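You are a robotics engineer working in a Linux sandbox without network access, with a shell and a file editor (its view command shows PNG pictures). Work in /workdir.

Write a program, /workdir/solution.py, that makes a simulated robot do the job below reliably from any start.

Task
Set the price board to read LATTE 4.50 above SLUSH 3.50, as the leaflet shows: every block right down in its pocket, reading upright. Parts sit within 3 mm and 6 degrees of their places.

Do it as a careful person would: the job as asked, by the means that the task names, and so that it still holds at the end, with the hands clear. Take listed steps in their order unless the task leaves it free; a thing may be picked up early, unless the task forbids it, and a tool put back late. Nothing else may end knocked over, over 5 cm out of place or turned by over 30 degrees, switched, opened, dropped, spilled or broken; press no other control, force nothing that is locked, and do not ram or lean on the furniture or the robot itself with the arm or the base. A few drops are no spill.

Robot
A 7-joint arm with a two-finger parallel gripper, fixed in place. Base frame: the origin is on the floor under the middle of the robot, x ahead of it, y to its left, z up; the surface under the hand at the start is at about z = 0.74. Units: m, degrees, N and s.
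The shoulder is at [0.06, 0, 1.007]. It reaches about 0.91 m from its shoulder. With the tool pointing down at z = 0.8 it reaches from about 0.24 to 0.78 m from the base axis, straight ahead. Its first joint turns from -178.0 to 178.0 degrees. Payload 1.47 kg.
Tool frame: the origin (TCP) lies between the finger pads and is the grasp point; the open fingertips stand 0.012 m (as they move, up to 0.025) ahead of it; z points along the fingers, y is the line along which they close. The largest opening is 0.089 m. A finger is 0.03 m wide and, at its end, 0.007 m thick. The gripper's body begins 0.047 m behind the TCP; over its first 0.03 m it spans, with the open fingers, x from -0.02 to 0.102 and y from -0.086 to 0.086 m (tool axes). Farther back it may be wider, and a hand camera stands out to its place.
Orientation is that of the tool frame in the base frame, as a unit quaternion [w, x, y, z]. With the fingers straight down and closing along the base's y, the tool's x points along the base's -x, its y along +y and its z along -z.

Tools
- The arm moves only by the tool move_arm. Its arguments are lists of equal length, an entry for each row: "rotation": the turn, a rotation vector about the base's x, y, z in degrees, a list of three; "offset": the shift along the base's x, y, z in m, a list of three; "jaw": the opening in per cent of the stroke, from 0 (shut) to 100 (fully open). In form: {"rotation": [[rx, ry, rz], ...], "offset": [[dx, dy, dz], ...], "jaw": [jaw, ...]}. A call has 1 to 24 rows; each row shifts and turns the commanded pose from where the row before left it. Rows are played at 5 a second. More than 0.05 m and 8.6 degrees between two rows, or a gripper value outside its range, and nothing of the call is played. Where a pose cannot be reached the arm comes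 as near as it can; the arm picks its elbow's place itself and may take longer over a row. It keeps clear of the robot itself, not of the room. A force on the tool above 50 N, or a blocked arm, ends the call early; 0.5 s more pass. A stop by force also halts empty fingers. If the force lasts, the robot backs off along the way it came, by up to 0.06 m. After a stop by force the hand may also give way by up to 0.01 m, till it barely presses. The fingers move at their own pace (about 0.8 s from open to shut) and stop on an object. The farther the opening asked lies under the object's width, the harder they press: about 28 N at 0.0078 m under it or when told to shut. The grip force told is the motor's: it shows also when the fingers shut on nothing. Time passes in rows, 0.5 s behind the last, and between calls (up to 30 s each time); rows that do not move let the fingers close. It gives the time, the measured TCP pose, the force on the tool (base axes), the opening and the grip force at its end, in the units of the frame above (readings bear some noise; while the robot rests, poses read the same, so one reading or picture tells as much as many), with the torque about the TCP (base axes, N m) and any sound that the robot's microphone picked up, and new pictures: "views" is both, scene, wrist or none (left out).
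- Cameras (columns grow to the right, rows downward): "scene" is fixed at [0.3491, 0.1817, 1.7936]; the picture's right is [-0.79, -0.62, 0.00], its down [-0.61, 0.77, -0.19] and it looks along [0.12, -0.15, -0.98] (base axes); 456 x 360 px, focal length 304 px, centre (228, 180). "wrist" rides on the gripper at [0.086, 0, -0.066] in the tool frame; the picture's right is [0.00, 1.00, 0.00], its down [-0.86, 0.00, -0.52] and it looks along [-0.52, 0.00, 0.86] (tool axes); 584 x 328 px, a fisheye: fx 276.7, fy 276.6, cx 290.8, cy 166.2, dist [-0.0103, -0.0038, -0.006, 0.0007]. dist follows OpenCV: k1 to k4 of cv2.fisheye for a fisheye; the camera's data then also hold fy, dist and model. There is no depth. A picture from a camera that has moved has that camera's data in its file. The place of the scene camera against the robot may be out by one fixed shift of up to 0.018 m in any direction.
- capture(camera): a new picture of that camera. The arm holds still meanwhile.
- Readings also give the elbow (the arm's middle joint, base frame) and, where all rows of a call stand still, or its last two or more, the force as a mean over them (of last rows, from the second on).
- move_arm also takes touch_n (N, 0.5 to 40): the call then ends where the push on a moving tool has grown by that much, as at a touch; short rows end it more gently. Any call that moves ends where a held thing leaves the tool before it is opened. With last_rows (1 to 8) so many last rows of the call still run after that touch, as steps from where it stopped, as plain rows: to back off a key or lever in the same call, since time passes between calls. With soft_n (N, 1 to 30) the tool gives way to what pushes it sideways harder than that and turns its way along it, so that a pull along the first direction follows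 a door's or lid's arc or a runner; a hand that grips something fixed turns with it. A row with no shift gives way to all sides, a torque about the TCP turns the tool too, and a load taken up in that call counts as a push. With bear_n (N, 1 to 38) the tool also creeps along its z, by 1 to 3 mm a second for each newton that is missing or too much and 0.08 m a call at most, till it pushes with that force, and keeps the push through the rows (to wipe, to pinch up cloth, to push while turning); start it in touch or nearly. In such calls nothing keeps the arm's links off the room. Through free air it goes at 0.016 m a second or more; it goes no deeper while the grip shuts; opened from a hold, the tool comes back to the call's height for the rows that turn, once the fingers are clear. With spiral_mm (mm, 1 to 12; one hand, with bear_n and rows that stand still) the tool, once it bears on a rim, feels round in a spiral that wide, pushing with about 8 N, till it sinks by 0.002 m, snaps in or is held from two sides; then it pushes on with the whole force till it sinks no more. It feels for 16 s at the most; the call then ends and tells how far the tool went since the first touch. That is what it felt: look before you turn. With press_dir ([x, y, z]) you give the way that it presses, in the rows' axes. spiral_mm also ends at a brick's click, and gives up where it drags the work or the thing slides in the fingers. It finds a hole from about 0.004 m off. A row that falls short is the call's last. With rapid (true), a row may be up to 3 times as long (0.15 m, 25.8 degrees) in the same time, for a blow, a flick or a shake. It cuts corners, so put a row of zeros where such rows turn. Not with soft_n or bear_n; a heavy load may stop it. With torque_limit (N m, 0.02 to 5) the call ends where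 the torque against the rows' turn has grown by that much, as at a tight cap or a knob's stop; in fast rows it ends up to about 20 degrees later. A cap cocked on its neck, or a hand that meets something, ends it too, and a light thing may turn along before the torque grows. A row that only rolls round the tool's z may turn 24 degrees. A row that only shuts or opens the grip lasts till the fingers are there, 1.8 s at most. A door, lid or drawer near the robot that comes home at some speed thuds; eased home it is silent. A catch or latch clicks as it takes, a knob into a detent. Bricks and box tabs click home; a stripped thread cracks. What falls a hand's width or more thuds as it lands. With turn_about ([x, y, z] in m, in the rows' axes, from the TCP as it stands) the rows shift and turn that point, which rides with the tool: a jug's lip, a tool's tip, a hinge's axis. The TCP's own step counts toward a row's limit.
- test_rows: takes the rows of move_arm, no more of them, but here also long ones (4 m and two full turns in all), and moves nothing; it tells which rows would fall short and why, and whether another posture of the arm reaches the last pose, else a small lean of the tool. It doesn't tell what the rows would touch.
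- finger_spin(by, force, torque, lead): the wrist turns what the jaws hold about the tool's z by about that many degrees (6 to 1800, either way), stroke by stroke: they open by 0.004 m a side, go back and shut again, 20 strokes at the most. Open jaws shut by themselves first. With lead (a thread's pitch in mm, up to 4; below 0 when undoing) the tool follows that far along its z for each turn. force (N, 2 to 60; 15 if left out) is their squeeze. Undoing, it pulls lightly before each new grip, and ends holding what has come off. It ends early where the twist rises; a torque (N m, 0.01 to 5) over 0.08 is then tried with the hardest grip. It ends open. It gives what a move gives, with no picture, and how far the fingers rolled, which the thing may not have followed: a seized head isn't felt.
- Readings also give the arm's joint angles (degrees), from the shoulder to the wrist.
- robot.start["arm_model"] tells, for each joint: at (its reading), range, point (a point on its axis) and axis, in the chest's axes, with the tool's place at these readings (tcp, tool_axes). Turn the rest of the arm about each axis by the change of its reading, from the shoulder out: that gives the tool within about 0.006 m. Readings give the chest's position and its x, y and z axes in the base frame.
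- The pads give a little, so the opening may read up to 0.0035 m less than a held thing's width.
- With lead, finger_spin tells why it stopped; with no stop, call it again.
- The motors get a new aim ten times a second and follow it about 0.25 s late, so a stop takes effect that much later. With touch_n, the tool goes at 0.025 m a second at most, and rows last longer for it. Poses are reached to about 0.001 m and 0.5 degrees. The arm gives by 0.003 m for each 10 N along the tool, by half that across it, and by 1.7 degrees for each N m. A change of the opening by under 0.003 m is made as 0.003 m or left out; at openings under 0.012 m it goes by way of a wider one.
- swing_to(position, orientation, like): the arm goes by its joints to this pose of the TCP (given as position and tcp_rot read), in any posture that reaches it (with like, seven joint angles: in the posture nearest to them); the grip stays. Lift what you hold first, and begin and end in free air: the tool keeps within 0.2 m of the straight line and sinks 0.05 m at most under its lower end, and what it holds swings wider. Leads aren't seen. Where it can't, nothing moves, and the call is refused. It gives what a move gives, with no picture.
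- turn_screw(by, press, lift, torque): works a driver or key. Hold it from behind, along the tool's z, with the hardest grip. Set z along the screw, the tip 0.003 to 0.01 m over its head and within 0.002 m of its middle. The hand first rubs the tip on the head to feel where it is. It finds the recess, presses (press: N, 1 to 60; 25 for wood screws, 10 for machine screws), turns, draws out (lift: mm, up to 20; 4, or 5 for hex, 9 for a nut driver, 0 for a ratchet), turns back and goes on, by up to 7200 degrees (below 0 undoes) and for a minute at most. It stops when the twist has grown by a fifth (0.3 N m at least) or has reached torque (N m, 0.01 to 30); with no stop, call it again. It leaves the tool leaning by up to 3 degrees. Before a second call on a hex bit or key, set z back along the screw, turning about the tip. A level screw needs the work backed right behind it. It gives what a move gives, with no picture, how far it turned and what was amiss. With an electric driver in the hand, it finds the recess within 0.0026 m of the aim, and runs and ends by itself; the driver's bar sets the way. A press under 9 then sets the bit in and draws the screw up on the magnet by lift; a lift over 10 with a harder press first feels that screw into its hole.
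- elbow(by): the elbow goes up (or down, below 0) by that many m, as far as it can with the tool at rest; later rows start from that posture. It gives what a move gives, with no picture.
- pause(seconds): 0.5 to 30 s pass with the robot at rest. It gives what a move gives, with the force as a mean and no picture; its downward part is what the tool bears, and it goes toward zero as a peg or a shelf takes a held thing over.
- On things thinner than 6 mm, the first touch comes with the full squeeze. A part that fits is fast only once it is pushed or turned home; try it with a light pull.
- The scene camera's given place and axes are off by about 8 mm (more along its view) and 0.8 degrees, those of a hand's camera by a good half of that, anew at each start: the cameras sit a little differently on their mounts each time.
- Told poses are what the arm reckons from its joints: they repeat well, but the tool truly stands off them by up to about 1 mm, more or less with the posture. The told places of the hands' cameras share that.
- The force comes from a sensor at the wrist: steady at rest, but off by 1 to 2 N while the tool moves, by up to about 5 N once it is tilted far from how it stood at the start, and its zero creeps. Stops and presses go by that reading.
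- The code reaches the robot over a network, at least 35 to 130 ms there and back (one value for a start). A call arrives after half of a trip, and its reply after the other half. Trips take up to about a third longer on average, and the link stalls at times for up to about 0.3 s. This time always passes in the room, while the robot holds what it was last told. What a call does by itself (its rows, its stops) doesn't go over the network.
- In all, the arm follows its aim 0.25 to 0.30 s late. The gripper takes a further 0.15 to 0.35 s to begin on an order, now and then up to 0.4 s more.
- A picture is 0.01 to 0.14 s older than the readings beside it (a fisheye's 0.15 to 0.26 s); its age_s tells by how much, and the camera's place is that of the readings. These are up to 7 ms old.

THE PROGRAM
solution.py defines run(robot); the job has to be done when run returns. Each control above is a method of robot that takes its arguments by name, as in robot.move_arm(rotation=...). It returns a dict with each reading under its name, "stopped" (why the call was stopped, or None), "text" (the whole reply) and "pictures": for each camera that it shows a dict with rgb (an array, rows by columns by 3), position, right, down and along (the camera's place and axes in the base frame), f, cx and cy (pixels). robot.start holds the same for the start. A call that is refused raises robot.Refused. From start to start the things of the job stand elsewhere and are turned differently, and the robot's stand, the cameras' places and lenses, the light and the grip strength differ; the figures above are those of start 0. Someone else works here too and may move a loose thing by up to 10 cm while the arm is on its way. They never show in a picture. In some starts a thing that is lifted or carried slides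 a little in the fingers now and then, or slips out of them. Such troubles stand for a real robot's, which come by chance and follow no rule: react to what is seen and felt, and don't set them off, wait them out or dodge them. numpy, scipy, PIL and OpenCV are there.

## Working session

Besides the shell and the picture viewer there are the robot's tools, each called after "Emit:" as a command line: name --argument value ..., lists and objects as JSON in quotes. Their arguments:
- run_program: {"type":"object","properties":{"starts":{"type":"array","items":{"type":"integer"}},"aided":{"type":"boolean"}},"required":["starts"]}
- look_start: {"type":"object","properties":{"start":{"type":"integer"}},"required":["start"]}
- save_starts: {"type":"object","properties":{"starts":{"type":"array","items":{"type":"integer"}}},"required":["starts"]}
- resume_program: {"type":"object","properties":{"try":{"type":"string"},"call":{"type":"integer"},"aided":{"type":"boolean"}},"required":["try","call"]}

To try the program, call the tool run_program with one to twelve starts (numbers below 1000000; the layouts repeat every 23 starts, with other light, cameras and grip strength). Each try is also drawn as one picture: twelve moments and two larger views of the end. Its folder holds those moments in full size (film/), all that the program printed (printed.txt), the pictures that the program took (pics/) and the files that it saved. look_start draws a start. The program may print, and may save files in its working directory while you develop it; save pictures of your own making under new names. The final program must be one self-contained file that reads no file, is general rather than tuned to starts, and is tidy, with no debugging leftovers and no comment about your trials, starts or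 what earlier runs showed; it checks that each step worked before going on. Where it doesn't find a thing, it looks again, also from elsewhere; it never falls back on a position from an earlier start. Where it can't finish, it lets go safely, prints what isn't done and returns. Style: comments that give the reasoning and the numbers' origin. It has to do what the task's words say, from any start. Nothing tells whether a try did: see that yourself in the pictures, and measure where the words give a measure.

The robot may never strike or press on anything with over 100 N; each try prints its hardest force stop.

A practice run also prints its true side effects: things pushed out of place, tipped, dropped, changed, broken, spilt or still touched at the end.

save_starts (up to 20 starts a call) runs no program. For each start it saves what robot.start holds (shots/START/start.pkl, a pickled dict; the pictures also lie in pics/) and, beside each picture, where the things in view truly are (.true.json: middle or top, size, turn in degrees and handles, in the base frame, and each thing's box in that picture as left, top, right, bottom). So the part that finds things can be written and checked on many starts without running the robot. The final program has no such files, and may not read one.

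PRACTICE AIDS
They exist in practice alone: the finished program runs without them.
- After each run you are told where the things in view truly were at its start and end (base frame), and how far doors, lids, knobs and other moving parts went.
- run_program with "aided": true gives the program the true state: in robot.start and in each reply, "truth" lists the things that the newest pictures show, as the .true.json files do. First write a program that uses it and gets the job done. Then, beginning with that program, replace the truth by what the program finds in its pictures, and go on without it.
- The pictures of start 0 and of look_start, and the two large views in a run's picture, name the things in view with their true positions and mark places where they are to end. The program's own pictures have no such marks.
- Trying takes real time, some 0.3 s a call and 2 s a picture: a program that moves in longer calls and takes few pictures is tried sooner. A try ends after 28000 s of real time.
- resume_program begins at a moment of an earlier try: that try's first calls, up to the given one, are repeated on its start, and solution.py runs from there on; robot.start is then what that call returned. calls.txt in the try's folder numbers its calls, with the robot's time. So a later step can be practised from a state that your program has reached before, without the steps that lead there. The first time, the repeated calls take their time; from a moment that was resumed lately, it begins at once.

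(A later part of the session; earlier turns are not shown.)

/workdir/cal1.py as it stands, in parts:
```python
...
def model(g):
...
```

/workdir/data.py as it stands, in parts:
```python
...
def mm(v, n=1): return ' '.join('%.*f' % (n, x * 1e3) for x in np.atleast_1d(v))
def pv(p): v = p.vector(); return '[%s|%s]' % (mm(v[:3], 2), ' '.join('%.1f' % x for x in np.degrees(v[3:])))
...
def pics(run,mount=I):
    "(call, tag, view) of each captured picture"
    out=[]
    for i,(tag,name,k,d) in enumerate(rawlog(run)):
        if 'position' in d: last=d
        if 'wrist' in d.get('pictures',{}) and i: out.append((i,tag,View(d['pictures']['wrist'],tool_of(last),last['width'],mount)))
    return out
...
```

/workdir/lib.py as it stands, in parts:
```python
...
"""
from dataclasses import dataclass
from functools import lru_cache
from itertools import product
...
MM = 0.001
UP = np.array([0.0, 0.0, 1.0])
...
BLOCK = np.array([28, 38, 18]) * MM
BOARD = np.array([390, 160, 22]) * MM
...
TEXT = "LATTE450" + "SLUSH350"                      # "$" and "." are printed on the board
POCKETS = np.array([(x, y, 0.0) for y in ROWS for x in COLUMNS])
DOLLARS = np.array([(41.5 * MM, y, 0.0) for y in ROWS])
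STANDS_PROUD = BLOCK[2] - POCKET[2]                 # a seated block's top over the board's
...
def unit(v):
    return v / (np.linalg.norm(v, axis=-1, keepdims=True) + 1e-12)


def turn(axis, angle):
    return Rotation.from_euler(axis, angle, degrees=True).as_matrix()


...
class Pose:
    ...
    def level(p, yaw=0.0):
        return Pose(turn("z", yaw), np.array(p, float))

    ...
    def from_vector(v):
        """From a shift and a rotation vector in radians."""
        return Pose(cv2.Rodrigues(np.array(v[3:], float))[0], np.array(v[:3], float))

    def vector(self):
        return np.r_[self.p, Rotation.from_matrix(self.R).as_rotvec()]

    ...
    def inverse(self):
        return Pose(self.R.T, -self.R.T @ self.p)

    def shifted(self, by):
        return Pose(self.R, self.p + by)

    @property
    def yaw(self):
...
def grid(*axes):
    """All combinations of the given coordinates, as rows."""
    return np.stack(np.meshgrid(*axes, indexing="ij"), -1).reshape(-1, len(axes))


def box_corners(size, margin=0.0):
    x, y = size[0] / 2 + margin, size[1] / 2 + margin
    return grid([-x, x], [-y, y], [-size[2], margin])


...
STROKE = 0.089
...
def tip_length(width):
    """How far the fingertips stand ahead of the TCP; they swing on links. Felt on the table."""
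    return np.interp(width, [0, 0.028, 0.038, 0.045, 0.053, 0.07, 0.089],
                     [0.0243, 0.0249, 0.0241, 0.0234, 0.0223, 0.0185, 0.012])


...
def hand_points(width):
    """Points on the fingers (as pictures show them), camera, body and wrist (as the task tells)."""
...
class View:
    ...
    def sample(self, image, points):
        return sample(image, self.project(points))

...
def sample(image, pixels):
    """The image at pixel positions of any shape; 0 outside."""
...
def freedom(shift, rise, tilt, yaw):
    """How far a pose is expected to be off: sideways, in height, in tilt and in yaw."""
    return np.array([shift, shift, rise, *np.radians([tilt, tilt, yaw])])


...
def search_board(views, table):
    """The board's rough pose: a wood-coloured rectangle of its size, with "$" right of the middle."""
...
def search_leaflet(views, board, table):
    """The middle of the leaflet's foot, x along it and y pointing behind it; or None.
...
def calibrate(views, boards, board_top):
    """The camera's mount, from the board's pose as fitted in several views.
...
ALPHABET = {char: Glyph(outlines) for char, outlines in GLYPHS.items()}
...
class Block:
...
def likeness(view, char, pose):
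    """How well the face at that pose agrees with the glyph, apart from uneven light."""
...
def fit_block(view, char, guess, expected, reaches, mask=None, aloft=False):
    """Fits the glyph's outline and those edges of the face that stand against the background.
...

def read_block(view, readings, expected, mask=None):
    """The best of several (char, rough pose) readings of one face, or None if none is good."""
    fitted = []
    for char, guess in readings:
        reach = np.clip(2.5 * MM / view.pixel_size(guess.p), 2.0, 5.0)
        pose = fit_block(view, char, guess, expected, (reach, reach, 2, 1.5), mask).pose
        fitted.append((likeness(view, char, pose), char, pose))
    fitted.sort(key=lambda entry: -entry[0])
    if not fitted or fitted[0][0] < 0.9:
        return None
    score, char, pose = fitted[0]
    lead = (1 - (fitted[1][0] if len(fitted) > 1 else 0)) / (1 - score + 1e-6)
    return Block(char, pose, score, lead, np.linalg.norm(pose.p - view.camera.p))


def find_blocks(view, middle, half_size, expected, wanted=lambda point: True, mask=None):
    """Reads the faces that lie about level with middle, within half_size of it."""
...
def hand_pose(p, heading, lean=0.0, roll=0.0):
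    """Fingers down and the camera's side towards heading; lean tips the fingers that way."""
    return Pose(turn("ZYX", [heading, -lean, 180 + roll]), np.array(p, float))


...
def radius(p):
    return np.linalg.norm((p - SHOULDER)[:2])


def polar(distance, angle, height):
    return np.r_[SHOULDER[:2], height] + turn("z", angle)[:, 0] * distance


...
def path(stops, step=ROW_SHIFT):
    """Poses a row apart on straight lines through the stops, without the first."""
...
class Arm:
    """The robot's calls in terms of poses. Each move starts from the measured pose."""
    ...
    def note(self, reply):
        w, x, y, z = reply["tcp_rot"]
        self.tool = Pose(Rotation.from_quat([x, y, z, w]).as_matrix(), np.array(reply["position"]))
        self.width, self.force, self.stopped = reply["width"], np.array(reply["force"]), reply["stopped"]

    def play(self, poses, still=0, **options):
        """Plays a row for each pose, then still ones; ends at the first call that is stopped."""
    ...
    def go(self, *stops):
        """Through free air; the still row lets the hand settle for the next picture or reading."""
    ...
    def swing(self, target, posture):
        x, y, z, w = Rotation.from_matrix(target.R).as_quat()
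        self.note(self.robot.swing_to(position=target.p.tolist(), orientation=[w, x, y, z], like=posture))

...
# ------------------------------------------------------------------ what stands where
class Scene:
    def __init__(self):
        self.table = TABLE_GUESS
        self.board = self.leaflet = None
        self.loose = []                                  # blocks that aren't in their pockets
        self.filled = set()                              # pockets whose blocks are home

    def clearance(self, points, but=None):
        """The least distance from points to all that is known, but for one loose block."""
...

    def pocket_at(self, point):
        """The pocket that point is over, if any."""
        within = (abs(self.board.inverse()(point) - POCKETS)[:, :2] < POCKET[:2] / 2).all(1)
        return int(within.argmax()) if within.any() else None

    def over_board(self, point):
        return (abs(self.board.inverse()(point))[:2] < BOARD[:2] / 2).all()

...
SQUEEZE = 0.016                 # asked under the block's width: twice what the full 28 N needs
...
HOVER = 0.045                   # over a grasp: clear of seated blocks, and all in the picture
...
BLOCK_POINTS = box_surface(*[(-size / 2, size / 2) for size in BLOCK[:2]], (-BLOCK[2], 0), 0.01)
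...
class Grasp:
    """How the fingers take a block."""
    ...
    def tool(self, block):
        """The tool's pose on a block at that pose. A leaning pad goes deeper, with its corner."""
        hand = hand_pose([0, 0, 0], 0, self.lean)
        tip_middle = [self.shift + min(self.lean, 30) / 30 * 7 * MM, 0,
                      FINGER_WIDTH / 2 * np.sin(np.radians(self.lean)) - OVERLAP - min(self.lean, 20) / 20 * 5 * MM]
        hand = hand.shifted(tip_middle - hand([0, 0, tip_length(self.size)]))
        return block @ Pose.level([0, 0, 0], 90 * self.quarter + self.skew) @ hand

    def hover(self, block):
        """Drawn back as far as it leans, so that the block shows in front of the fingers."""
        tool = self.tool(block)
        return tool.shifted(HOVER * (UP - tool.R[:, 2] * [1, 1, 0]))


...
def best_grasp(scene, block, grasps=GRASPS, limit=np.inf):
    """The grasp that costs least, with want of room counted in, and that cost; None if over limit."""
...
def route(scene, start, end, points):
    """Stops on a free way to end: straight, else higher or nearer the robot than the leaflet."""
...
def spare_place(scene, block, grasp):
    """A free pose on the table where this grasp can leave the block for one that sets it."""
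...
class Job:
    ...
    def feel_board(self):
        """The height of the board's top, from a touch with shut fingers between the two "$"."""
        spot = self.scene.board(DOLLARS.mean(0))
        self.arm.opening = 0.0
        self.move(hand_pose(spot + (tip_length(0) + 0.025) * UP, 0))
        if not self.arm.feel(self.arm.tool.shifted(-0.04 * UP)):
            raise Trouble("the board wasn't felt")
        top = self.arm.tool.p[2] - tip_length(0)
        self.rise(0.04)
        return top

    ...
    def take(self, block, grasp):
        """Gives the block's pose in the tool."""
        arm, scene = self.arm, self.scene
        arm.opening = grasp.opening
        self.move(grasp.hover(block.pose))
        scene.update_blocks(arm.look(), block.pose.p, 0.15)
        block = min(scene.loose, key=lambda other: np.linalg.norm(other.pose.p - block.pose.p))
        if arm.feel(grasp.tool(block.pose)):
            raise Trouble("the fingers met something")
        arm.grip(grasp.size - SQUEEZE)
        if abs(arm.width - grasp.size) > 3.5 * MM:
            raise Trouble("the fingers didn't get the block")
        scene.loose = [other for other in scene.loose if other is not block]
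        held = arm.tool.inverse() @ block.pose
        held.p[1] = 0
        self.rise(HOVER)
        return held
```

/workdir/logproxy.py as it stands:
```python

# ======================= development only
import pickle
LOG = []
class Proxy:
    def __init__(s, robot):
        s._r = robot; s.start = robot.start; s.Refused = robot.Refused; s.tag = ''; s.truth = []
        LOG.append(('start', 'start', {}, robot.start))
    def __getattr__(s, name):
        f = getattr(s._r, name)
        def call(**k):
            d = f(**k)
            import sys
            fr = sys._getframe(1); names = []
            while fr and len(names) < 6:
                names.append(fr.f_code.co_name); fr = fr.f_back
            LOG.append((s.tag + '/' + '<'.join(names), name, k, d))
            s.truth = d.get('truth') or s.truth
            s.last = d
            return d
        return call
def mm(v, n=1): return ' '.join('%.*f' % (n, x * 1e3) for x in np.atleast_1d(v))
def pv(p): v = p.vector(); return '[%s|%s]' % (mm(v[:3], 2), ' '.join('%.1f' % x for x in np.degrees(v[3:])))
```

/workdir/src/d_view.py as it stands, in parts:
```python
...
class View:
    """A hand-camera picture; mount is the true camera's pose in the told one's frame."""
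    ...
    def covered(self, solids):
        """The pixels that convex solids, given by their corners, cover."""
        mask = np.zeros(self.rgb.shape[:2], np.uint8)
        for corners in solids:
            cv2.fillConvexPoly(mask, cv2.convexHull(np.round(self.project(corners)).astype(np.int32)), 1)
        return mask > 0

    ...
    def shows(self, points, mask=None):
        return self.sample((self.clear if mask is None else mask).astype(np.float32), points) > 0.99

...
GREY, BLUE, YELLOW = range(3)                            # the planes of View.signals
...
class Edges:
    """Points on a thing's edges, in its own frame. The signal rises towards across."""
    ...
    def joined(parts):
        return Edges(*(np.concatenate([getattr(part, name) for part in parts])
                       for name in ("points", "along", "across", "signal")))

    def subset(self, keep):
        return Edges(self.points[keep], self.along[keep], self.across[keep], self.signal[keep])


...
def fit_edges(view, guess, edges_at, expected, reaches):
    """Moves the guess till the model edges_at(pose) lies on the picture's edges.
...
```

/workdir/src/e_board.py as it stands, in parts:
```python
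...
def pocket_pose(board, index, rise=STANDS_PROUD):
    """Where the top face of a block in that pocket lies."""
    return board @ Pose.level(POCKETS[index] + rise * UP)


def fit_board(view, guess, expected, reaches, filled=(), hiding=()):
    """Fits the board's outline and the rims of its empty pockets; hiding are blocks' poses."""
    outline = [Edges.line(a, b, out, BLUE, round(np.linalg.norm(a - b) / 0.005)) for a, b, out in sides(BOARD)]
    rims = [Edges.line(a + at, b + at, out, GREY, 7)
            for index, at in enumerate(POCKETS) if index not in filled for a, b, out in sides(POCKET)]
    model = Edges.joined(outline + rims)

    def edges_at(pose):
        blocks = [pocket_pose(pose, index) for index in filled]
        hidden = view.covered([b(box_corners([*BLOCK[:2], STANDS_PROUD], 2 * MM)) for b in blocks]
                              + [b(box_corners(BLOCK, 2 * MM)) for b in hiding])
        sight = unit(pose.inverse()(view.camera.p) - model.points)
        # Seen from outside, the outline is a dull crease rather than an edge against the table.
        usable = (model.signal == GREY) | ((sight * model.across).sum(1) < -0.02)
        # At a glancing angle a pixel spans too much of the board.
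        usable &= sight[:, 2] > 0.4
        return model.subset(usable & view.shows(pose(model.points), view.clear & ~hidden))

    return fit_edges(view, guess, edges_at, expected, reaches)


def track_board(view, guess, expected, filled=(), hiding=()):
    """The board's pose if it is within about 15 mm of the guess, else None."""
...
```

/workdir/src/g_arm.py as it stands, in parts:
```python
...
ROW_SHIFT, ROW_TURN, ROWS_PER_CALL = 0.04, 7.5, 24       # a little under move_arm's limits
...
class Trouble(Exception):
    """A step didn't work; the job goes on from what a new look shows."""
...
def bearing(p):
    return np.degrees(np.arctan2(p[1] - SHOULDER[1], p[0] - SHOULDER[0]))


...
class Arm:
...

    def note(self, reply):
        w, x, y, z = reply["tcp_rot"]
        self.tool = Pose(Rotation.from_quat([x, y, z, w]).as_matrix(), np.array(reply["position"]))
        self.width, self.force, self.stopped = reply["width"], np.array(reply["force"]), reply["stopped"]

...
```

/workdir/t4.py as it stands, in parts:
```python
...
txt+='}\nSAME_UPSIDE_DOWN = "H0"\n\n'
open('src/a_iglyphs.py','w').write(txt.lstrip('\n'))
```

```bash
cd /workdir && cat > t10.py <<'E'
from data import *
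m=Pose.from_vector([.00479,-.00366,-.00406,*np.radians([.2,0,.3])])
P=pics('011',m)
C=np.array([(v.tool.inverse()@v.told).p for i,t,v in P]); print('cam in tool sd',mm(C.std(0),2),'max',mm(abs(C-C.mean(0)).max(0),2))
print([v.lens['age_s'] for i,t,v in P[:8]])
B=Pose.level([.597,.089,.7617],-90); filled=set(); last=None
for i,t,v in P[11:]:
    if 'take' in t: continue
    idx=int(t.split('/')[0])
    if last is not None and last!=idx: filled.add(last)
    if last!=idx: k=0
    last=idx
    g=Pose.level(v.tool.p-[0,0,.0146],v.tool.yaw) if k<3 else pocket_pose(B,idx); k+=1
    B0=Pose.level([*B.p[:2],.7617],B.yaw)
    B=track_board(v,B0,freedom(2*MM,2*MM,.3,.5),filled,[g])
    f=fit_board(v,B,freedom(2*MM,2*MM,.3,.5),(2,2),filled,[g]); B=f.pose
    if i<115: print(i,idx,k,pv(pocket_pose(B,idx,0)),mm(f.spread[:3],2),len(f.matched), mm(v.tool.p))
E
python t10.py
```

```text
cam in tool sd 0.19 0.19 0.21 max 0.51 0.75 0.89
[0.201, 0.199, 0.171, 0.196, 0.185, 0.174, 0.198, 0.189]
33 6 1 [639.14 -35.14 761.97|0.1 0.0 -90.0] 0.08 0.06 0.10 242 639.8 -36.8 832.7
35 6 2 [639.25 -34.74 762.26|0.1 0.0 -90.1] 0.06 0.09 0.12 159 638.9 -35.1 797.1
38 6 3 [639.20 -35.07 762.10|0.0 0.1 -90.2] 0.06 0.10 0.15 152 638.6 -35.0 786.7
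47 6 4 [638.54 -35.23 761.91|0.0 0.0 -90.2] 0.07 0.05 0.10 263 639.5 -34.5 832.3
54 8 1 [570.25 253.42 762.32|-0.0 0.1 -90.1] 0.04 0.07 0.16 227 572.1 253.4 831.7
56 8 2 [570.45 253.02 761.58|-0.1 -0.0 -90.2] 0.04 0.06 0.12 204 569.7 254.3 797.0
59 8 3 [569.45 252.20 761.88|-0.1 -0.0 -90.0] 0.03 0.06 0.11 193 569.3 253.9 786.7
69 8 4 [569.55 252.38 761.85|-0.1 0.0 -90.1] 0.04 0.08 0.16 222 570.9 252.2 831.7
76 1 1 [637.24 212.66 761.77|0.0 0.0 -90.0] 0.04 0.06 0.12 226 637.3 211.7 831.6
78 1 2 [637.84 211.45 762.42|-0.0 0.0 -90.1] 0.03 0.05 0.09 228 637.8 209.9 799.9
81 1 3 [637.68 211.73 762.15|-0.0 0.0 -90.1] 0.03 0.05 0.08 212 637.8 212.7 787.7
90 1 4 [637.55 211.76 761.93|-0.0 0.0 -90.1] 0.04 0.06 0.12 243 637.9 211.4 832.4
97 12 1 [570.38 88.24 762.37|-0.1 0.2 -90.1] 0.05 0.04 0.08 231 571.0 89.3 831.8
99 12 2 [570.10 88.18 762.33|0.0 0.1 -90.1] 0.04 0.04 0.06 211 572.1 87.4 799.0
102 12 3 [569.91 87.97 762.19|0.0 0.1 -90.1] 0.04 0.04 0.06 186 570.3 88.8 788.6
111 12 4 [569.72 88.23 762.04|-0.1 0.1 -90.1] 0.05 0.04 0.09 252 570.2 88.4 832.1
```

```bash
cd /workdir && cat > exp2.py <<'E'
def run(robot):
    robot = Proxy(robot); arm = Arm(robot)
    arm.swing(hand_pose([0.45, 0.05, 1.0], 0), posture=[0, 0, 0, 100, 0, 80, 0])
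    arm.go(hand_pose([.6,.1,.87],-90))
    def trace(tag,goal):
        s=[mm(arm.tool.p-goal)]
        for k in range(5):
            arm.note(robot.pause(seconds=0.5)); s.append(mm(arm.tool.p-goal))
        print(tag,' | '.join(s))
    for p in ([.64,-.03,.87],[.64,-.03,.835],[.64,-.03,.835],[.64,-.03,.835],[.57,.25,.87],[.57,.25,.835],[.57,.25,.835],[.57,.25,.831],[.48,.0,.87],[.48,0,.835],[.48,0,.835],[.48,0,.831]):
        arm.play(path([arm.tool,hand_pose(p,-90)])); trace(p,p)
    for k in range(4):
        p=np.array([.55+.02*k,.1,.87]); arm.go(hand_pose(p,-90)); p[2]-=.035
        arm.play(path([arm.tool,hand_pose(p,-90)],0.005)); trace('slow',p)
E
cat lib.py logproxy.py exp2.py > solution.py
```

```text
(no output)
```

Emit:
run_program --starts '[0]' --aided true

```text
start 0: the program ran to its end; ended at 121 s after 102 calls; force stops 0; side effects: none; picture: runs/012_start0/film.png
truly, at the start (base frame, m): price board middle [0.597, 0.089, 0.751], turned -90.0 degrees; letter block middle [0.747, 0.346, 0.749], turned -116.0 degrees; letter block middle [0.525, -0.15, 0.749], turned -114.0 degrees; letter block middle [0.728, -0.229, 0.749], turned 143.0 degrees; letter block middle [0.612, -0.257, 0.749], turned -86.0 degrees; letter block middle [0.64, 0.356, 0.749], turned -72.0 degrees; number block middle [0.595, -0.173, 0.749], turned -86.0 degrees; number block middle [0.752, 0.162, 0.749], turned 151.0 degrees; number block middle [0.715, 0.414, 0.749], turned 141.0 degrees; letter block middle [0.396, -0.145, 0.749], turned -46.0 degrees; letter block middle [0.646, 0.426, 0.749], turned -93.0 degrees; letter block middle [0.748, -0.078, 0.749], turned -11.0 degrees; letter block middle [0.475, 0.366, 0.749], turned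 -84.0 degrees; letter block middle [0.665, -0.162, 0.749], turned -138.0 degrees; number block middle [0.754, 0.226, 0.749], turned 140.0 degrees; number block middle [0.467, 0.221, 0.749], turned 32.0 degrees
truly, at the end (base frame, m): price board middle [0.597, 0.089, 0.751], turned -90.0 degrees; letter block middle [0.747, 0.346, 0.749], turned -116.0 degrees; letter block middle [0.525, -0.15, 0.749], turned -114.0 degrees; letter block middle [0.728, -0.229, 0.749], turned 143.0 degrees; letter block middle [0.612, -0.257, 0.749], turned -86.0 degrees; letter block middle [0.64, 0.356, 0.749], turned -72.0 degrees; number block middle [0.595, -0.173, 0.749], turned -86.0 degrees; number block middle [0.752, 0.162, 0.749], turned 151.0 degrees; number block middle [0.715, 0.414, 0.749], turned 141.0 degrees; letter block middle [0.646, 0.426, 0.749], turned -93.0 degrees; letter block middle [0.748, -0.078, 0.749], turned -11.0 degrees; letter block middle [0.475, 0.366, 0.749], turned -84.0 degrees; letter block middle [0.665, -0.162, 0.749], turned -138.0 degrees; number block middle [0.754, 0.226, 0.749], turned 140.0 degrees; number block middle [0.467, 0.221, 0.749], turned 32.0 degrees; number block middle [0.745, -0.003, 0.749], turned -68.0 degrees
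[0.64, -0.03, 0.87] 0.0 1.2 0.5 | -0.1 1.1 0.3 | -0.1 1.0 0.3 | -0.1 1.0 0.3 | -0.1 1.0 0.3 | -0.1 1.0 0.3
[0.64, -0.03, 0.835] 0.4 -0.9 0.7 | 0.3 -0.7 0.5 | 0.3 -0.7 0.5 | 0.3 -0.7 0.5 | 0.3 -0.7 0.5 | 0.3 -0.7 0.5
[0.64, -0.03, 0.835] -0.4 -0.1 -1.0 | -0.2 -0.1 -0.6 | -0.2 -0.1 -0.6 | -0.2 0.0 -0.6 | -0.2 0.0 -0.6 | -0.2 0.0 -0.6
[0.64, -0.03, 0.835] -0.2 0.0 -0.6 | -0.2 -0.1 -0.6 | -0.2 -0.1 -0.6 | -0.2 -0.1 -0.6 | -0.2 -0.1 -0.6 | -0.2 0.0 -0.6
[0.57, 0.25, 0.87] 1.0 -0.9 0.5 | 0.7 -0.4 0.4 | 0.7 -0.4 0.4 | 0.7 -0.4 0.4 | 0.7 -0.4 0.4 | 0.7 -0.4 0.4
[0.57, 0.25, 0.835] 0.6 0.0 0.3 | 0.4 0.0 0.1 | 0.4 0.0 0.1 | 0.4 0.0 0.1 | 0.4 0.0 0.1 | 0.4 0.0 0.1
[0.57, 0.25, 0.835] 0.2 0.4 0.1 | 0.2 0.3 0.2 | 0.2 0.3 0.2 | 0.2 0.3 0.2 | 0.2 0.3 0.2 | 0.2 0.3 0.2
[0.57, 0.25, 0.831] -1.0 -0.5 -0.4 | -0.9 -0.4 -0.1 | -0.9 -0.4 -0.2 | -0.9 -0.4 -0.2 | -0.9 -0.4 -0.2 | -0.9 -0.4 -0.2
[0.48, 0.0, 0.87] 0.1 -0.4 0.3 | 0.7 -0.2 0.6 | 0.7 -0.2 0.6 | 0.7 -0.2 0.6 | 0.7 -0.2 0.6 | 0.7 -0.2 0.6
[0.48, 0, 0.835] -0.8 -0.1 -0.5 | -0.8 -0.1 -0.2 | -0.8 -0.1 -0.2 | -0.8 -0.1 -0.2 | -0.8 -0.1 -0.2 | -0.8 -0.1 -0.2
[0.48, 0, 0.835] 0.1 0.5 0.0 | 0.1 0.4 0.1 | 0.1 0.4 0.0 | 0.1 0.4 0.1 | 0.1 0.4 0.1 | 0.1 0.4 0.1
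[0.48, 0, 0.831] -0.3 -0.3 -0.8 | -0.3 -0.4 -0.6 | -0.3 -0.4 -0.6 | -0.3 -0.4 -0.6 | -0.3 -0.4 -0.6 | -0.3 -0.4 -0.6
slow 0.5 -0.8 -0.5 | 0.7 -0.7 0.0 | 0.7 -0.7 -0.1 | 0.7 -0.7 -0.1 | 0.7 -0.7 -0.1 | 0.7 -0.7 -0.1
slow -0.2 0.0 0.1 | -0.2 0.0 0.4 | -0.2 0.0 0.3 | -0.2 0.0 0.3 | -0.2 0.0 0.3 | -0.2 0.0 0.3
slow -0.1 -0.2 -0.5 | 0.1 0.0 -0.2 | -0.0 0.0 -0.2 | -0.0 0.1 -0.2 | -0.0 0.1 -0.2 | -0.0 0.1 -0.2
slow -0.7 0.1 -0.2 | -0.6 0.1 0.1 | -0.6 0.1 0.0 | -0.6 0.1 0.1 | -0.6 0.1 0.1 | -0.6 0.1 0.1
```

```bash
cd /workdir && python - <<'E'
p='src/g_arm.py'; s=open(p).read()
a=s.index('    def note(self')
s=s[:a]+'''    def call(self, control, **arguments):
        try:
            reply = control(**arguments)
        except self.robot.Refused as refusal:
            raise Trouble(f"refused: {refusal}") from refusal
        self.note(reply)
        return reply

    def note(self, reply):
        w, x, y, z = reply["tcp_rot"]
        self.tool = Pose(Rotation.from_quat([x, y, z, w]).as_matrix(), np.array(reply["position"]))
        self.width, self.stopped = reply["width"], reply["stopped"]

    def play(self, poses, still=0, **options):
        """Plays a row for each pose, then still ones; ends at the first call that is stopped."""
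        rows = [(Rotation.from_matrix(b.R @ a.R.T).as_rotvec(degrees=True).tolist(), (b.p - a.p).tolist())
                for a, b in zip([self.tool] + poses, poses)] + [([0, 0, 0], [0, 0, 0])] * still
        for k in range(0, len(rows), ROWS_PER_CALL):
            rotation, offset = map(list, zip(*rows[k:k + ROWS_PER_CALL]))
            reply = self.call(self.robot.move_arm, rotation=rotation, offset=offset,
                              jaw=[100 * self.opening / STROKE] * len(offset), **options)
            if self.stopped:
                break
        return reply

    def go(self, *stops, within=2.5 * MM):
        """Through free air. A move ends about 0.5 mm off; another one halves that."""
        for way in (stops, stops[-1:], stops[-1:]):
            self.play(path([self.tool, *way]), still=2)
            if self.stopped:
                raise Trouble(self.stopped)
            miss = (stops[-1].inverse() @ self.tool).vector()
            if np.linalg.norm(miss[:2]) < within and abs(miss[2]) < 2 * MM and max(abs(miss[3:])) < 0.03:
                return
        if np.linalg.norm(miss[:3]) > 4 * MM or max(abs(miss[3:])) > 0.05:
            raise Trouble("a pose is out of reach")

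    def feel(self, target, force=4.0):
        """Slowly towards target; tells whether it touched. The sensor is 2 N off in motion."""
        self.play(path([self.tool, target]), touch_n=force)
        return bool(self.stopped)

    def push(self, force):
        """Straight down, and eases off again.

        The arm gives by about 0.6 mm for each newton, and not in line: aimed straight
        down it would also shove the board outwards with half that force.
        """
        inwards = -turn("z", bearing(self.tool.p))[:, 0]
        return self.feel(self.tool.shifted(0.039 * unit(0.3 * inwards - UP)), force)

    def grip(self, opening):
        self.opening = opening
        self.play([], still=1)

    def swing(self, target, posture):
        x, y, z, w = Rotation.from_matrix(target.R).as_quat()
        self.call(self.robot.swing_to, position=target.p.tolist(), orientation=[w, x, y, z], like=posture)

    def look(self):
        """The hand creeps for a second after a move, and a picture is 0.2 s older than its pose."""
        picture = self.play([], still=1, views="wrist")["pictures"]["wrist"]
        return View(picture, self.tool, self.width, self.mount)

'''
open(p,'w').write(s)

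p='src/e_board.py'; s=open(p).read()
s=s.replace('''    """Fits the board's outline and the rims of its empty pockets; hiding are blocks' poses."""''','''    """Fits the outline, empty pockets' rims and seated blocks' glyphs; hiding are blocks' poses."""''')
s=s.replace('''    model = Edges.joined(outline + rims)
''','''    model = Edges.joined(outline + rims)
    glyphs = [ALPHABET[TEXT[index]].edges.shifted(POCKETS[index] + STANDS_PROUD * UP) for index in filled]
''')
a=s.index('        blocks = [pocket_pose(pose, index)'); b=s.index('    return fit_edges(view, guess, edges_at')
s=s[:a]+'''        clear = view.clear & ~view.covered([block(box_corners(BLOCK, 2 * MM)) for block in hiding])
        seated = view.covered([pocket_pose(pose, index)(box_corners([*BLOCK[:2], STANDS_PROUD], 2 * MM))
                               for index in filled])
        # Seen from outside, the outline is a dull crease rather than an edge against the table.
        inside = ((pose.inverse()(view.camera.p) - model.points) * model.across).sum(1) < -2 * MM
        usable = ((model.signal == GREY) | inside) & view.shows(pose(model.points), ~seated)
        edges = Edges.joined([model.subset(usable), *glyphs])
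        # At a glancing angle a pixel spans too much of the board.
        steep = unit(pose.inverse()(view.camera.p) - edges.points)[:, 2] > 0.45
        return edges.subset(steep & view.shows(pose(edges.points), clear))

'''+s[b:]
open(p,'w').write(s)
p='src/d_view.py'; s=open(p).read()
s=s.replace('''    def subset(self, keep):''','''    def shifted(self, by):
        return Edges(self.points + by, self.along, self.across, self.signal)

    def subset(self, keep):''')
open(p,'w').write(s)
p='src/a_iglyphs.py'; s=open(p).read(); print(s[-700:])
E
```

```text
9 -19,93 73,92 80,101 79,125 68,130 -70,131",
    "3": "-48,124 -68,112 -84,92 -92,68 -83,61 -45,58 -30,85 -12,91 8,90 22,81 29,63 26,41 10,27 "
         "-30,22 -32,-7 -27,-18 8,-20 26,-30 35,-45 33,-68 20,-84 -3,-90 -30,-83 -48,-53 -87,-57 "
         "-94,-62 -94,-73 -80,-102 -56,-121 -19,-131 30,-129 63,-114 78,-96 86,-75 88,-53 82,-28 "
         "69,-12 41,4 74,32 81,58 80,80 69,105 45,124 14,132 -25,131",
    "0": "-47,121 -74,94 -89,44 -91,-20 -83,-68 -64,-106 -37,-126 4,-132 41,-121 68,-92 83,-45 85,22 "
         "77,73 56,110 26,127 -9,130 / 13,89 25,77 32,57 35,14 34,-37 28,-66 19,-84 2,-91 -17,-88 "
         "-29,-77 -36,-58 -40,-22 -37,60 -25,84 -6,92",
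}
SAME_UPSIDE_DOWN = "H0"
```

```bash
cd /workdir && python - <<'E'
p='src/h_scene.py'; s=open(p).read()
a=s.index('    def pocket_at')
s=s[:a]+'''    def over_board(self, point, margin=0.0):
        return (abs(self.board.inverse()(point))[:2] < BOARD[:2] / 2 + margin).all()

    def free_pockets(self, char):
        return [index for index, wanted in enumerate(TEXT) if wanted == char and index not in self.filled]

    def missing(self):
        """The characters that are neither home nor known to lie somewhere."""
        return [char for char in sorted(set(TEXT))
                if sum(block.char == char for block in self.loose) < len(self.free_pockets(char))]

    def forget(self, block):
        self.loose = [other for other in self.loose if other is not block]

    def remember(self, block):
        """Takes the place of what was seen there before, unless that was seen from much nearer."""
        if any(np.linalg.norm(pocket_pose(self.board, index).p - block.pose.p) < 0.008 for index in self.filled):
            return
        for old in self.loose[:]:
            if np.linalg.norm(old.pose.p - block.pose.p) < 0.015:
                if block.distance > 1.2 * old.distance and np.linalg.norm(old.pose.p - block.pose.p) < 0.005:
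                    return
                self.forget(old)
        self.loose.append(block)

    def update_blocks(self, view, middle, half_size):
        """Takes in the blocks that lie on the table, and forgets those in whose place it is bare."""
        warmth = view.warmth()
        for old in self.loose[:]:
            face = old.pose(grid([-0.008, 0, 0.008], [-0.012, 0, 0.012], [0.0]))
            if view.shows(face).all() and view.sample(warmth, face).max() < 0.12:
                self.forget(old)
        for block in find_blocks(view, np.r_[middle[:2], self.table + BLOCK[2]], half_size, LYING,
                                 lambda point: not self.over_board(point)):
            self.remember(block)

    def update_fallen(self, view):
        """Takes in blocks that lie on the board or on seated blocks, or lean on them."""
        for block in find_blocks(view, self.board.p + BLOCK[2] * UP, 0.25, ANYHOW,
                                 lambda point: self.over_board(point, 0.03)):
            if self.over_board(block.pose.p) or block.pose.tilt > 10:
                self.remember(block)

'''
s=s.replace('''class Scene:''','''LYING = freedom(3 * MM, 1 * MM, 0.2, 4)                  # a block flat on the table
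ANYHOW = freedom(6 * MM, 8 * MM, 12, 5)


class Scene:''')
open(p,'w').write(s)
E
cat > src/j_job.py <<'E'

# ---------------------------------------------------------------------------- the job
SETTING_FORCE = 18              # N; at about 20 N the block slides in the fingers
PRESSING_FORCE = 36             # N; the task gives up to 35 N for a push fit
MOST_TROUBLES = 25


class Job:
    def __init__(self, robot):
        self.arm, self.scene = Arm(robot), Scene()
        self.held = None                                 # a Block, with its pose in the tool

    def move(self, target):
        points = hand_points(round(max(self.arm.width, self.arm.opening), 3))
        if self.held:
            points = np.vstack([points, self.held.pose(BLOCK_POINTS)])
        self.arm.go(*route(self.scene, self.arm.tool, target, points))

    def rise(self, by):
        self.arm.go(self.arm.tool.shifted(by * UP))

    def look_from(self, tool):
        self.move(tool)
        return self.arm.look()

    def track_board(self, view, hiding=()):
        scene = self.scene
        level = Pose.level([*scene.board.p[:2], scene.table + BOARD[2]], scene.board.yaw)
        board = track_board(view, level, freedom(3 * MM, 1 * MM, 0.15, 1), scene.filled,
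                            [*hiding, *(block.pose for block in scene.loose)])
        if board is None:
            raise Trouble("the board isn't where it was")
        scene.board = board

    # ---------------------------------------------------------------- getting to know it
    def survey_poses(self, aside=0):
        """Two arcs, whose pictures together cover all that the arm can reach."""
        arcs = ((0.42, 25, (45, 5, -35)), (0.58, 42, (-30, 5, 40)))
        return [hand_pose(polar(distance, angle + aside, self.scene.table + 0.23), angle + aside, lean)
                for distance, lean, bearings in arcs for angle in bearings]

    def survey(self, aside=0):
        views = []
        for tool in self.survey_poses(aside):
            self.arm.go(tool)
            views.append(self.arm.look())
        return views

    def get_ready(self):
        arm, scene = self.arm, self.scene
        arm.swing(hand_pose([0.45, 0.05, 1.0], 0), posture=[0, 0, 0, 100, 0, 80, 0])
        views = self.survey()
        scene.board = search_board(views, scene.table)
        scene.leaflet = search_leaflet(views, scene.board, scene.table)
        top = self.feel_board()
        scene.table = top - BOARD[2]
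        scene.board = scene.board.shifted((top - scene.board.p[2]) * UP)
        arm.opening = STROKE
        close, boards = [], []
        for heading, lean, height in ((0, 0, 0.1), (80, 0, 0.12), (0, 30, 0.12), (-80, 25, 0.09), (-80, 0, 0.12)):
            view = self.look_from(hand_pose(scene.board.p + [-0.02, 0, height], heading, lean))
            board = track_board(view, scene.board, freedom(6 * MM, 5 * MM, 0.6, 1))
            if board:
                close.append(view)
                boards.append(board)
        arm.mount, scene.board, misfits = calibrate(close, boards, top)
        for view in views:
            view.camera = view.told @ arm.mount
            scene.update_blocks(view, view.camera.p, 0.36)
        scene.leaflet = search_leaflet(views, scene.board, scene.table)
        self.misfits = misfits

    def feel_board(self):
        """The height of the board's top, from a touch with shut fingers between the two "$"."""
        spot = self.scene.board(DOLLARS.mean(0))
        self.arm.opening = 0.0
        self.move(hand_pose(spot + (tip_length(0) + 0.025) * UP, 0))
        if not self.arm.feel(self.arm.tool.shifted(-0.039 * UP)):
            raise Trouble("the board wasn't felt")
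        top = self.arm.tool.p[2] - tip_length(0)
        self.rise(0.04)
        return top

    def take_stock(self):
        """Finds the board again, and looks from one place after another till no block is missing."""
        arm, scene = self.arm, self.scene
        arm.opening = STROKE
        self.rise(max(0.0, scene.table + 0.13 - arm.tool.p[2]))
        here = polar(min(radius(arm.tool.p), 0.6), bearing(arm.tool.p), scene.table + 0.15)
        views = [self.look_from(hand_pose(here, bearing(here), 20))]
        views.append(self.look_from(hand_pose(scene.board.p + [-0.03, 0, 0.15], 0, 20)))
        try:
            self.track_board(views[-1])
        except Trouble:
            views = self.survey()
            scene.board = search_board(views, scene.table)
            self.track_board(self.look_from(hand_pose(scene.board.p + [-0.03, 0, 0.15], 0, 20)))
        further = self.survey_poses() + self.survey_poses(15)
        while views or (further and scene.missing()):
            view = views.pop() if views else self.look_from(further.pop(0))
            scene.update_blocks(view, view.camera.p, 0.36)
            scene.update_fallen(view)

    # -------------------------------------------------------------------- taking a block
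    def choose(self):
        """The block that is easiest to take, and how; one that lies on the board goes first."""
        scene = self.scene
        wanted = [block for block in scene.loose if scene.free_pockets(block.char)]
        for blocks in ([block for block in wanted if scene.over_board(block.pose.p, 0.015)], wanted):
            choice, limit = None, np.inf
            for block in blocks:
                grasp, limit = best_grasp(scene, block, limit=limit)
                choice = (block, grasp) if grasp else choice
            if choice:
                return choice
        raise Trouble("no block is in sight and reach")

    def take(self, block, grasp):
        """Gives the grasp used, or None if a close look calls for another plan."""
        arm, scene = self.arm, self.scene
        arm.opening = grasp.opening
        view = self.look_from(grasp.hover(block.pose))
        scene.forget(block)
        scene.update_blocks(view, block.pose.p, 0.15)
        if block.pose.p[2] > scene.table + BLOCK[2] + 3 * MM:
            again = read_block(view, both_ways(block.char, block.pose), ANYHOW)
            if again:
                scene.remember(again)
        there = [other for other in scene.loose if np.linalg.norm(other.pose.p - block.pose.p) < 0.015]
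        if not there:
            raise Trouble(f"the {block.char} isn't where it was")
        block = there[0]
        grasp, _ = best_grasp(scene, block)
        if grasp is None or not scene.free_pockets(block.char):
            return None
        off = (arm.tool.inverse() @ grasp.hover(block.pose)).vector()
        if np.linalg.norm(off[:3]) > 0.025 or np.linalg.norm(off[3:]) > 0.3:
            return None
        if np.linalg.norm(off[:3]) > 4 * MM or np.linalg.norm(off[3:]) > 0.05 or arm.opening != grasp.opening:
            arm.opening = grasp.opening
            arm.go(grasp.hover(block.pose))
        scene.forget(block)
        if arm.feel(grasp.tool(block.pose)):
            raise Trouble("the fingers met something")
        arm.grip(grasp.size - SQUEEZE)
        if abs(arm.width - grasp.size) > 3.5 * MM:
            raise Trouble(f"the fingers didn't get the {block.char}")
        self.held = Block(block.char, grasp.in_hand(), block.likeness, block.lead, block.distance)
        self.rise(HOVER)
        return grasp

    def let_go(self):
        self.arm.grip(self.arm.width + 0.012)
        self.held = None
        self.rise(HOVER)

    def put_aside(self, grasp):
        """Sets the held block down where upright fingers can take it by its head and foot."""
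        arm, scene, held = self.arm, self.scene, self.held
        place = spare_place(scene, Block(held.char, arm.tool @ held.pose, 1, 1, 1), grasp)
        tool = place @ held.pose.inverse()
        self.move(tool.shifted(HOVER * UP))
        if not arm.feel(tool.shifted(-5 * MM * UP), 3):
            raise Trouble("the table wasn't felt")
        self.let_go()
        scene.remember(Block(held.char, place, held.likeness, held.lead, 1.0))

    # ------------------------------------------------------------------- setting a block
    def sight(self):
        """Measures the held block and the board in one picture."""
        view = self.arm.look()
        guess = view.tool @ self.held.pose
        guess = fit_block(view, self.held.char, guess, freedom(3 * MM, 3 * MM, 3, 1), (10, 7, 5, 3), aloft=True).pose
        fit = fit_block(view, self.held.char, guess, freedom(2 * MM, 2 * MM, 1, 0.5), (3, 2, 2), aloft=True)
        if likeness(view, self.held.char, fit.pose) < 0.9:
            raise Trouble("the block doesn't sit in the fingers as it did")
        self.held.pose = view.tool.inverse() @ fit.pose
        self.track_board(view, [fit.pose])

    def set_block(self):
        arm, scene = self.arm, self.scene
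        index = scene.free_pockets(self.held.char)[0]

        def over_pocket(gap):
            return pocket_pose(scene.board, index, BLOCK[2] + gap) @ self.held.pose.inverse()

        self.move(over_pocket(0.037))
        self.sight()
        if arm.feel(over_pocket(4 * MM)):
            raise Trouble("something is in the way on the board")
        arm.play([], still=1)
        self.sight()
        for _ in range(3):
            arm.go(over_pocket(2.5 * MM), within=0.35 * MM)
            arm.feel(over_pocket(-5 * MM))
            if np.linalg.norm((over_pocket(0).p - arm.tool.p)[:2]) < 0.7 * MM:
                break
        arm.push(SETTING_FORCE)
        self.let_go()
        self.see_home(index)

    def see_home(self, index):
        """Looks how the block under the hand sits, and presses it if it stands in the mouth."""
        scene = self.scene
        for presses_left in (2, 1, 0):
            view = self.arm.look()
            guess = pocket_pose(scene.board, index, STANDS_PROUD + 2 * MM)
            self.track_board(view, [guess])
            block = read_block(view, [(TEXT[index], guess)], freedom(2 * MM, 4 * MM, 3, 2))
            if block is None:
                raise Trouble(f"the {TEXT[index]} isn't at its pocket")
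            off = pocket_pose(scene.board, index).inverse() @ block.pose
            if np.linalg.norm(off.p[:2]) > 2.5 * MM or off.tilt > 5:
                break
            if off.p[2] < 1.5 * MM:
                scene.filled.add(index)
                return
            if presses_left:
                self.press(index)
        scene.remember(block)

    def press(self, index):
        arm = self.arm
        opening, hover = arm.opening, arm.tool
        arm.grip(0.012)
        top = pocket_pose(self.scene.board, index, BLOCK[2]).p
        arm.go(hand_pose(top + (tip_length(0.012) + 4 * MM) * UP, arm.tool.yaw))
        arm.feel(arm.tool.shifted(-0.013 * UP))
        arm.push(PRESSING_FORCE)
        arm.go(hover)
        arm.grip(opening)

    # ------------------------------------------------------------------------ the whole
    def step(self):
        grasp = self.take(*self.choose())
        if grasp and grasp.sets:
            self.set_block()
        elif grasp:
            self.put_aside(grasp)

    def recover(self):
        if self.held and self.arm.width > self.arm.opening + SQUEEZE / 2:
            self.rise(0.02)
            self.put_aside(Grasp(0, 0, 0, 0, 7 * MM))
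        self.held = None
        self.take_stock()

    def work(self):
        self.get_ready()
        troubles = 0
        while len(self.scene.filled) < len(TEXT) and troubles < 6:
            try:
                self.step()
            except Trouble as trouble:
                print(trouble)
                troubles += 1
                self.recover()
        self.move(hand_pose(self.scene.board.p + [-0.03, 0, 0.15], 0, 20))

E
python - <<'E'
p='/workdir/src/i_plan.py'; s=open(p).read()
s=s.replace('''    def hover(self, block):''','''    def in_hand(self):
        """The block's pose in the tool, once the fingers have turned it straight."""
        return replace(self, skew=0).tool(Pose.level([0, 0, 0])).inverse()

    def hover(self, block):''')
open(p,'w').write(s)
p='/workdir/src/a_head.py'; s=open(p).read()
s=s.replace("import dataclass\n","import dataclass, replace\n"); open(p,'w').write(s)
p='/workdir/src/f_blocks.py'; s=open(p).read()
s=s.replace('''def read_block(''','''def both_ways(char, pose):
    return [(char, pose), (char, pose @ Pose.level([0, 0, 0], 180))]


def read_block(''')
open(p,'w').write(s)
E
cat > devrun.py <<'E'
class DevJob(Job):
    def ev(self, kind, **k):
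        EV.append(dict(kind=kind, call=len(LOG) - 1, board=self.scene.board.vector(), filled=sorted(self.scene.filled), mount=self.arm.mount.vector(), table=self.scene.table, **k))
    def get_ready(self):
        super().get_ready(); s = self.scene
        print('ready', len(LOG), pv(self.arm.mount), np.round(self.misfits, 1), mm(s.table), len(s.loose), s.missing(), s.leaflet and pv(s.leaflet))
    def take(self, block, grasp):
        c = len(LOG); g = super().take(block, grasp)
        print('\n%d %s' % (c, block.char), 'replan' if g is None else '' if g.sets else 'aside q%d l%d k%d' % (g.quarter, g.lean, g.skew), end=' ')
        return g
    def sight(self):
        h0 = self.held.pose; super().sight()
        self.ev('sight', char=self.held.char, held=self.held.pose.vector(), h0=h0.vector())
        d = (h0.inverse() @ self.held.pose).vector()
        if abs(d[:3]).max() > 1.8 * MM or abs(d[3:]).max() > .04: print('SLID', pv(h0.inverse() @ self.held.pose), end=' ')
    def let_go(self):
        if EXTRA and self.scene.over_board(self.arm.tool.p):
            self.arm.look(); self.ev('pushed', char=self.held.char, held=self.held.pose.vector())
        super().let_go()
    def press(self, index):
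        print('press', end=' '); super().press(index)
    def see_home(self, index):
        super().see_home(index); ok = index in self.scene.filled
        self.ev('home' if ok else 'nothome', index=index); print('ok' if ok else 'NOTHOME', end=' ')
EV = []; EXTRA = True
def run(robot):
    job = DevJob(Proxy(robot))
    try: job.work()
    finally:
        pickle.dump(LOG, open('log.pkl', 'wb')); pickle.dump(EV, open('ev.pkl', 'wb'))
        print('\nfilled', len(job.scene.filled))
E
cat > mkdev.sh <<'E'
sh build.sh && cat lib.py logproxy.py devrun.py > solution.py && python -c "import solution"
E
sh mkdev.sh
```

```text
(no output)
```

Emit:
run_program --starts '[1,6]' --aided true

```text
start 1: the program crashed; ended at 265 s after 170 calls; force stops 0; side effects: price block is still touched; picture: runs/013_start1/film.png
truly, at the start (base frame, m): price board middle [0.59, 0.184, 0.751], turned -90.0 degrees; letter block middle [0.734, 0.403, 0.749], turned -62.0 degrees; letter block middle [0.453, 0.061, 0.749], turned -101.0 degrees; letter block middle [0.733, -0.131, 0.749], turned 180.0 degrees; letter block middle [0.633, -0.179, 0.749], turned -103.0 degrees; letter block middle [0.63, 0.45, 0.749], turned -57.0 degrees; number block middle [0.542, -0.068, 0.749], turned -87.0 degrees; number block middle [0.709, 0.239, 0.749], turned -171.0 degrees; number block middle [0.725, 0.506, 0.749], turned -179.0 degrees; letter block middle [0.656, -0.076, 0.749], turned -177.0 degrees; letter block middle [0.674, 0.558, 0.749], turned -106.0 degrees; letter block middle [0.757, 0.046, 0.749], turned -9.0 degrees; letter block middle [0.49, 0.426, 0.749], turned -61.0 degrees; letter block middle [0.734, -0.053, 0.749], turned -176.0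 degrees; number block middle [0.743, 0.309, 0.749], turned -106.0 degrees; number block middle [0.55, 0.422, 0.749], turned -89.0 degrees
truly, at the end (base frame, m): price board middle [0.588, 0.183, 0.751], turned -90.0 degrees; letter block middle [0.734, 0.403, 0.749], turned -62.0 degrees; letter block middle [0.629, 0.307, 0.764], turned -90.0 degrees; letter block middle [0.733, -0.131, 0.749], turned 180.0 degrees; letter block middle [0.629, 0.266, 0.764], turned -90.0 degrees; letter block middle [0.63, 0.45, 0.749], turned -57.0 degrees; number block middle [0.63, 0.113, 0.764], turned -90.0 degrees; number block middle [0.7, 0.035, 0.796], turned -25.0 degrees; number block middle [0.725, 0.506, 0.749], turned -179.0 degrees; letter block middle [0.561, 0.348, 0.764], turned -90.0 degrees; letter block middle [0.674, 0.558, 0.749], turned -106.0 degrees; letter block middle [0.757, 0.046, 0.749], turned -9.0 degrees; letter block middle [0.49, 0.426, 0.749], turned -61.0 degrees; letter block middle [0.734, -0.053, 0.749], turned -176.0 degrees; number block middle [0.743, 0.309, 0.749], turned -106.0 degrees; number block middle [0.55, 0.422, 0.749], turned -89.0 degrees
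ready 27 [-0.55 0.98 -2.17|-0.1 -0.1 -0.0] [0.7 1.6 0.7 1.  0.9] 739.5 16 [] [804.00 188.00 739.50|0.0 0.0 -88.0]

27 A  SLID [-1.92 -0.20 -0.90|0.2 -0.2 -0.4] ok 
53 4  SLID [-1.68 -0.30 -2.08|-0.1 0.7 -0.2] press press NOTHOME 
84 4  press ok 
108 T  stopped in row 3: the held thing left the tool; the commanded pose is now the measured one

119 S  ok 
138 T  SLID [-2.08 -0.31 -1.35|0.4 -1.7 -0.1] ok 
156 5  the block doesn't sit in the fingers as it did

filled 4
Traceback (most recent call last):
  File "solution.py", line 1235, in work
    self.step()
    ~~~~~~~~~^^
  File "solution.py", line 1219, in step
    self.set_block()
    ~~~~~~~~~~~~~~^^
  File "solution.py", line 1170, in set_block
    self.sight()
    ~~~~~~~~~~^^
  File "solution.py", line 1276, in sight
    h0 = self.held.pose; super().sight()
                         ~~~~~~~~~~~~~^^
  File "solution.py", line 1158, in sight
    raise Trouble("the block doesn't sit in the fingers as it did")
<run_path>.Trouble: the block doesn't sit in the fingers as it did

During handling of the above exception, another exception occurred:

Traceback (most recent call last):
  File "solution.py", line 1292, in run
    try: job.work()
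         ~~~~~~~~^^
  File "solution.py", line 1239, in work
    self.recover()
    ~~~~~~~~~~~~^^
  File "solution.py", line 1226, in recover
    self.put_aside(Grasp(0, 0, 0, 0, 7 * MM))
    ~~~~~~~~~~~~~~^^^^^^^^^^^^^^^^^^^^^^^^^^^
  File "solution.py", line 1144, in put_aside
    self.move(tool.shifted(HOVER * UP))
    ~~~~~~~~~^^^^^^^^^^^^^^^^^^^^^^^^^^
  File "solution.py", line 999, in move
    self.arm.go(*route(self.scene, self.arm.tool, target, points))
    ~~~~~~~~~~~^^^^^^^^^^^^^^^^^^^^^^^^^^^^^^^^^^^^^^^^^^^^^^^^^^^
  File "solution.py", line 764, in go
    raise Trouble("a pose is out of reach")
<run_path>.Trouble: a pose is out of reach

start 6: the program ran to its end; ended at 233 s after 121 calls; force stops 0; side effects: none; picture: runs/013_start6/film.png
truly, at the start (base frame, m): price board middle [0.556, 0.203, 0.751], turned 89.0 degrees; letter block middle [0.697, 0.425, 0.749], turned -103.0 degrees; letter block middle [0.418, 0.027, 0.749], turned -73.0 degrees; letter block middle [0.729, -0.067, 0.749], turned -172.0 degrees; letter block middle [0.714, -0.149, 0.749], turned -86.0 degrees; letter block middle [0.637, 0.449, 0.749], turned -70.0 degrees; number block middle [0.575, -0.101, 0.749], turned -71.0 degrees; number block middle [0.677, 0.251, 0.749], turned -160.0 degrees; number block middle [0.747, 0.518, 0.749], turned 168.0 degrees; letter block middle [0.585, -0.041, 0.749], turned -153.0 degrees; letter block middle [0.621, 0.557, 0.749], turned -107.0 degrees; letter block middle [0.682, 0.042, 0.749], turned 26.0 degrees; letter block middle [0.428, 0.448, 0.749], turned -45.0 degrees; letter block middle [0.644, -0.091, 0.749], turned 171.0 degrees; number block middle [0.688, 0.351, 0.749], turned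 -71.0 degrees; number block middle [0.547, 0.477, 0.749], turned -66.0 degrees
truly, at the end (base frame, m): price board middle [0.556, 0.203, 0.751], turned 89.0 degrees; letter block middle [0.697, 0.425, 0.749], turned -103.0 degrees; letter block middle [0.729, -0.067, 0.749], turned -172.0 degrees; letter block middle [0.439, 0.131, 0.749], turned 19.0 degrees; letter block middle [0.637, 0.449, 0.749], turned -70.0 degrees; number block middle [0.432, 0.303, 0.749], turned 39.0 degrees; number block middle [0.677, 0.251, 0.749], turned -160.0 degrees; number block middle [0.747, 0.518, 0.749], turned 168.0 degrees; letter block middle [0.579, -0.044, 0.749], turned -5.0 degrees; letter block middle [0.621, 0.557, 0.749], turned -107.0 degrees; letter block middle [0.682, 0.042, 0.749], turned 26.0 degrees; letter block middle [0.5, -0.038, 0.749], turned -5.0 degrees; letter block middle [0.644, -0.091, 0.749], turned 171.0 degrees; number block middle [0.688, 0.351, 0.749], turned -71.0 degrees; number block middle [0.555, 0.53, 0.749], turned -66.0 degrees; number block middle [0.683, 0.114, 0.749], turned -76.0 degrees
ready 27 [1.93 -3.11 -9.20|0.3 -0.4 -0.0] [0.7 1.8 0.5 0.6 0.8] 740.3 16 [] [748.00 212.00 740.30|-0.0 -0.0 -94.0]

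27 S  the block doesn't sit in the fingers as it did

44 T  the block doesn't sit in the fingers as it did
the 5 isn't where it was

69 A  the block doesn't sit in the fingers as it did

86 4  the block doesn't sit in the fingers as it did

103 S  the block doesn't sit in the fingers as it did

filled 0
```

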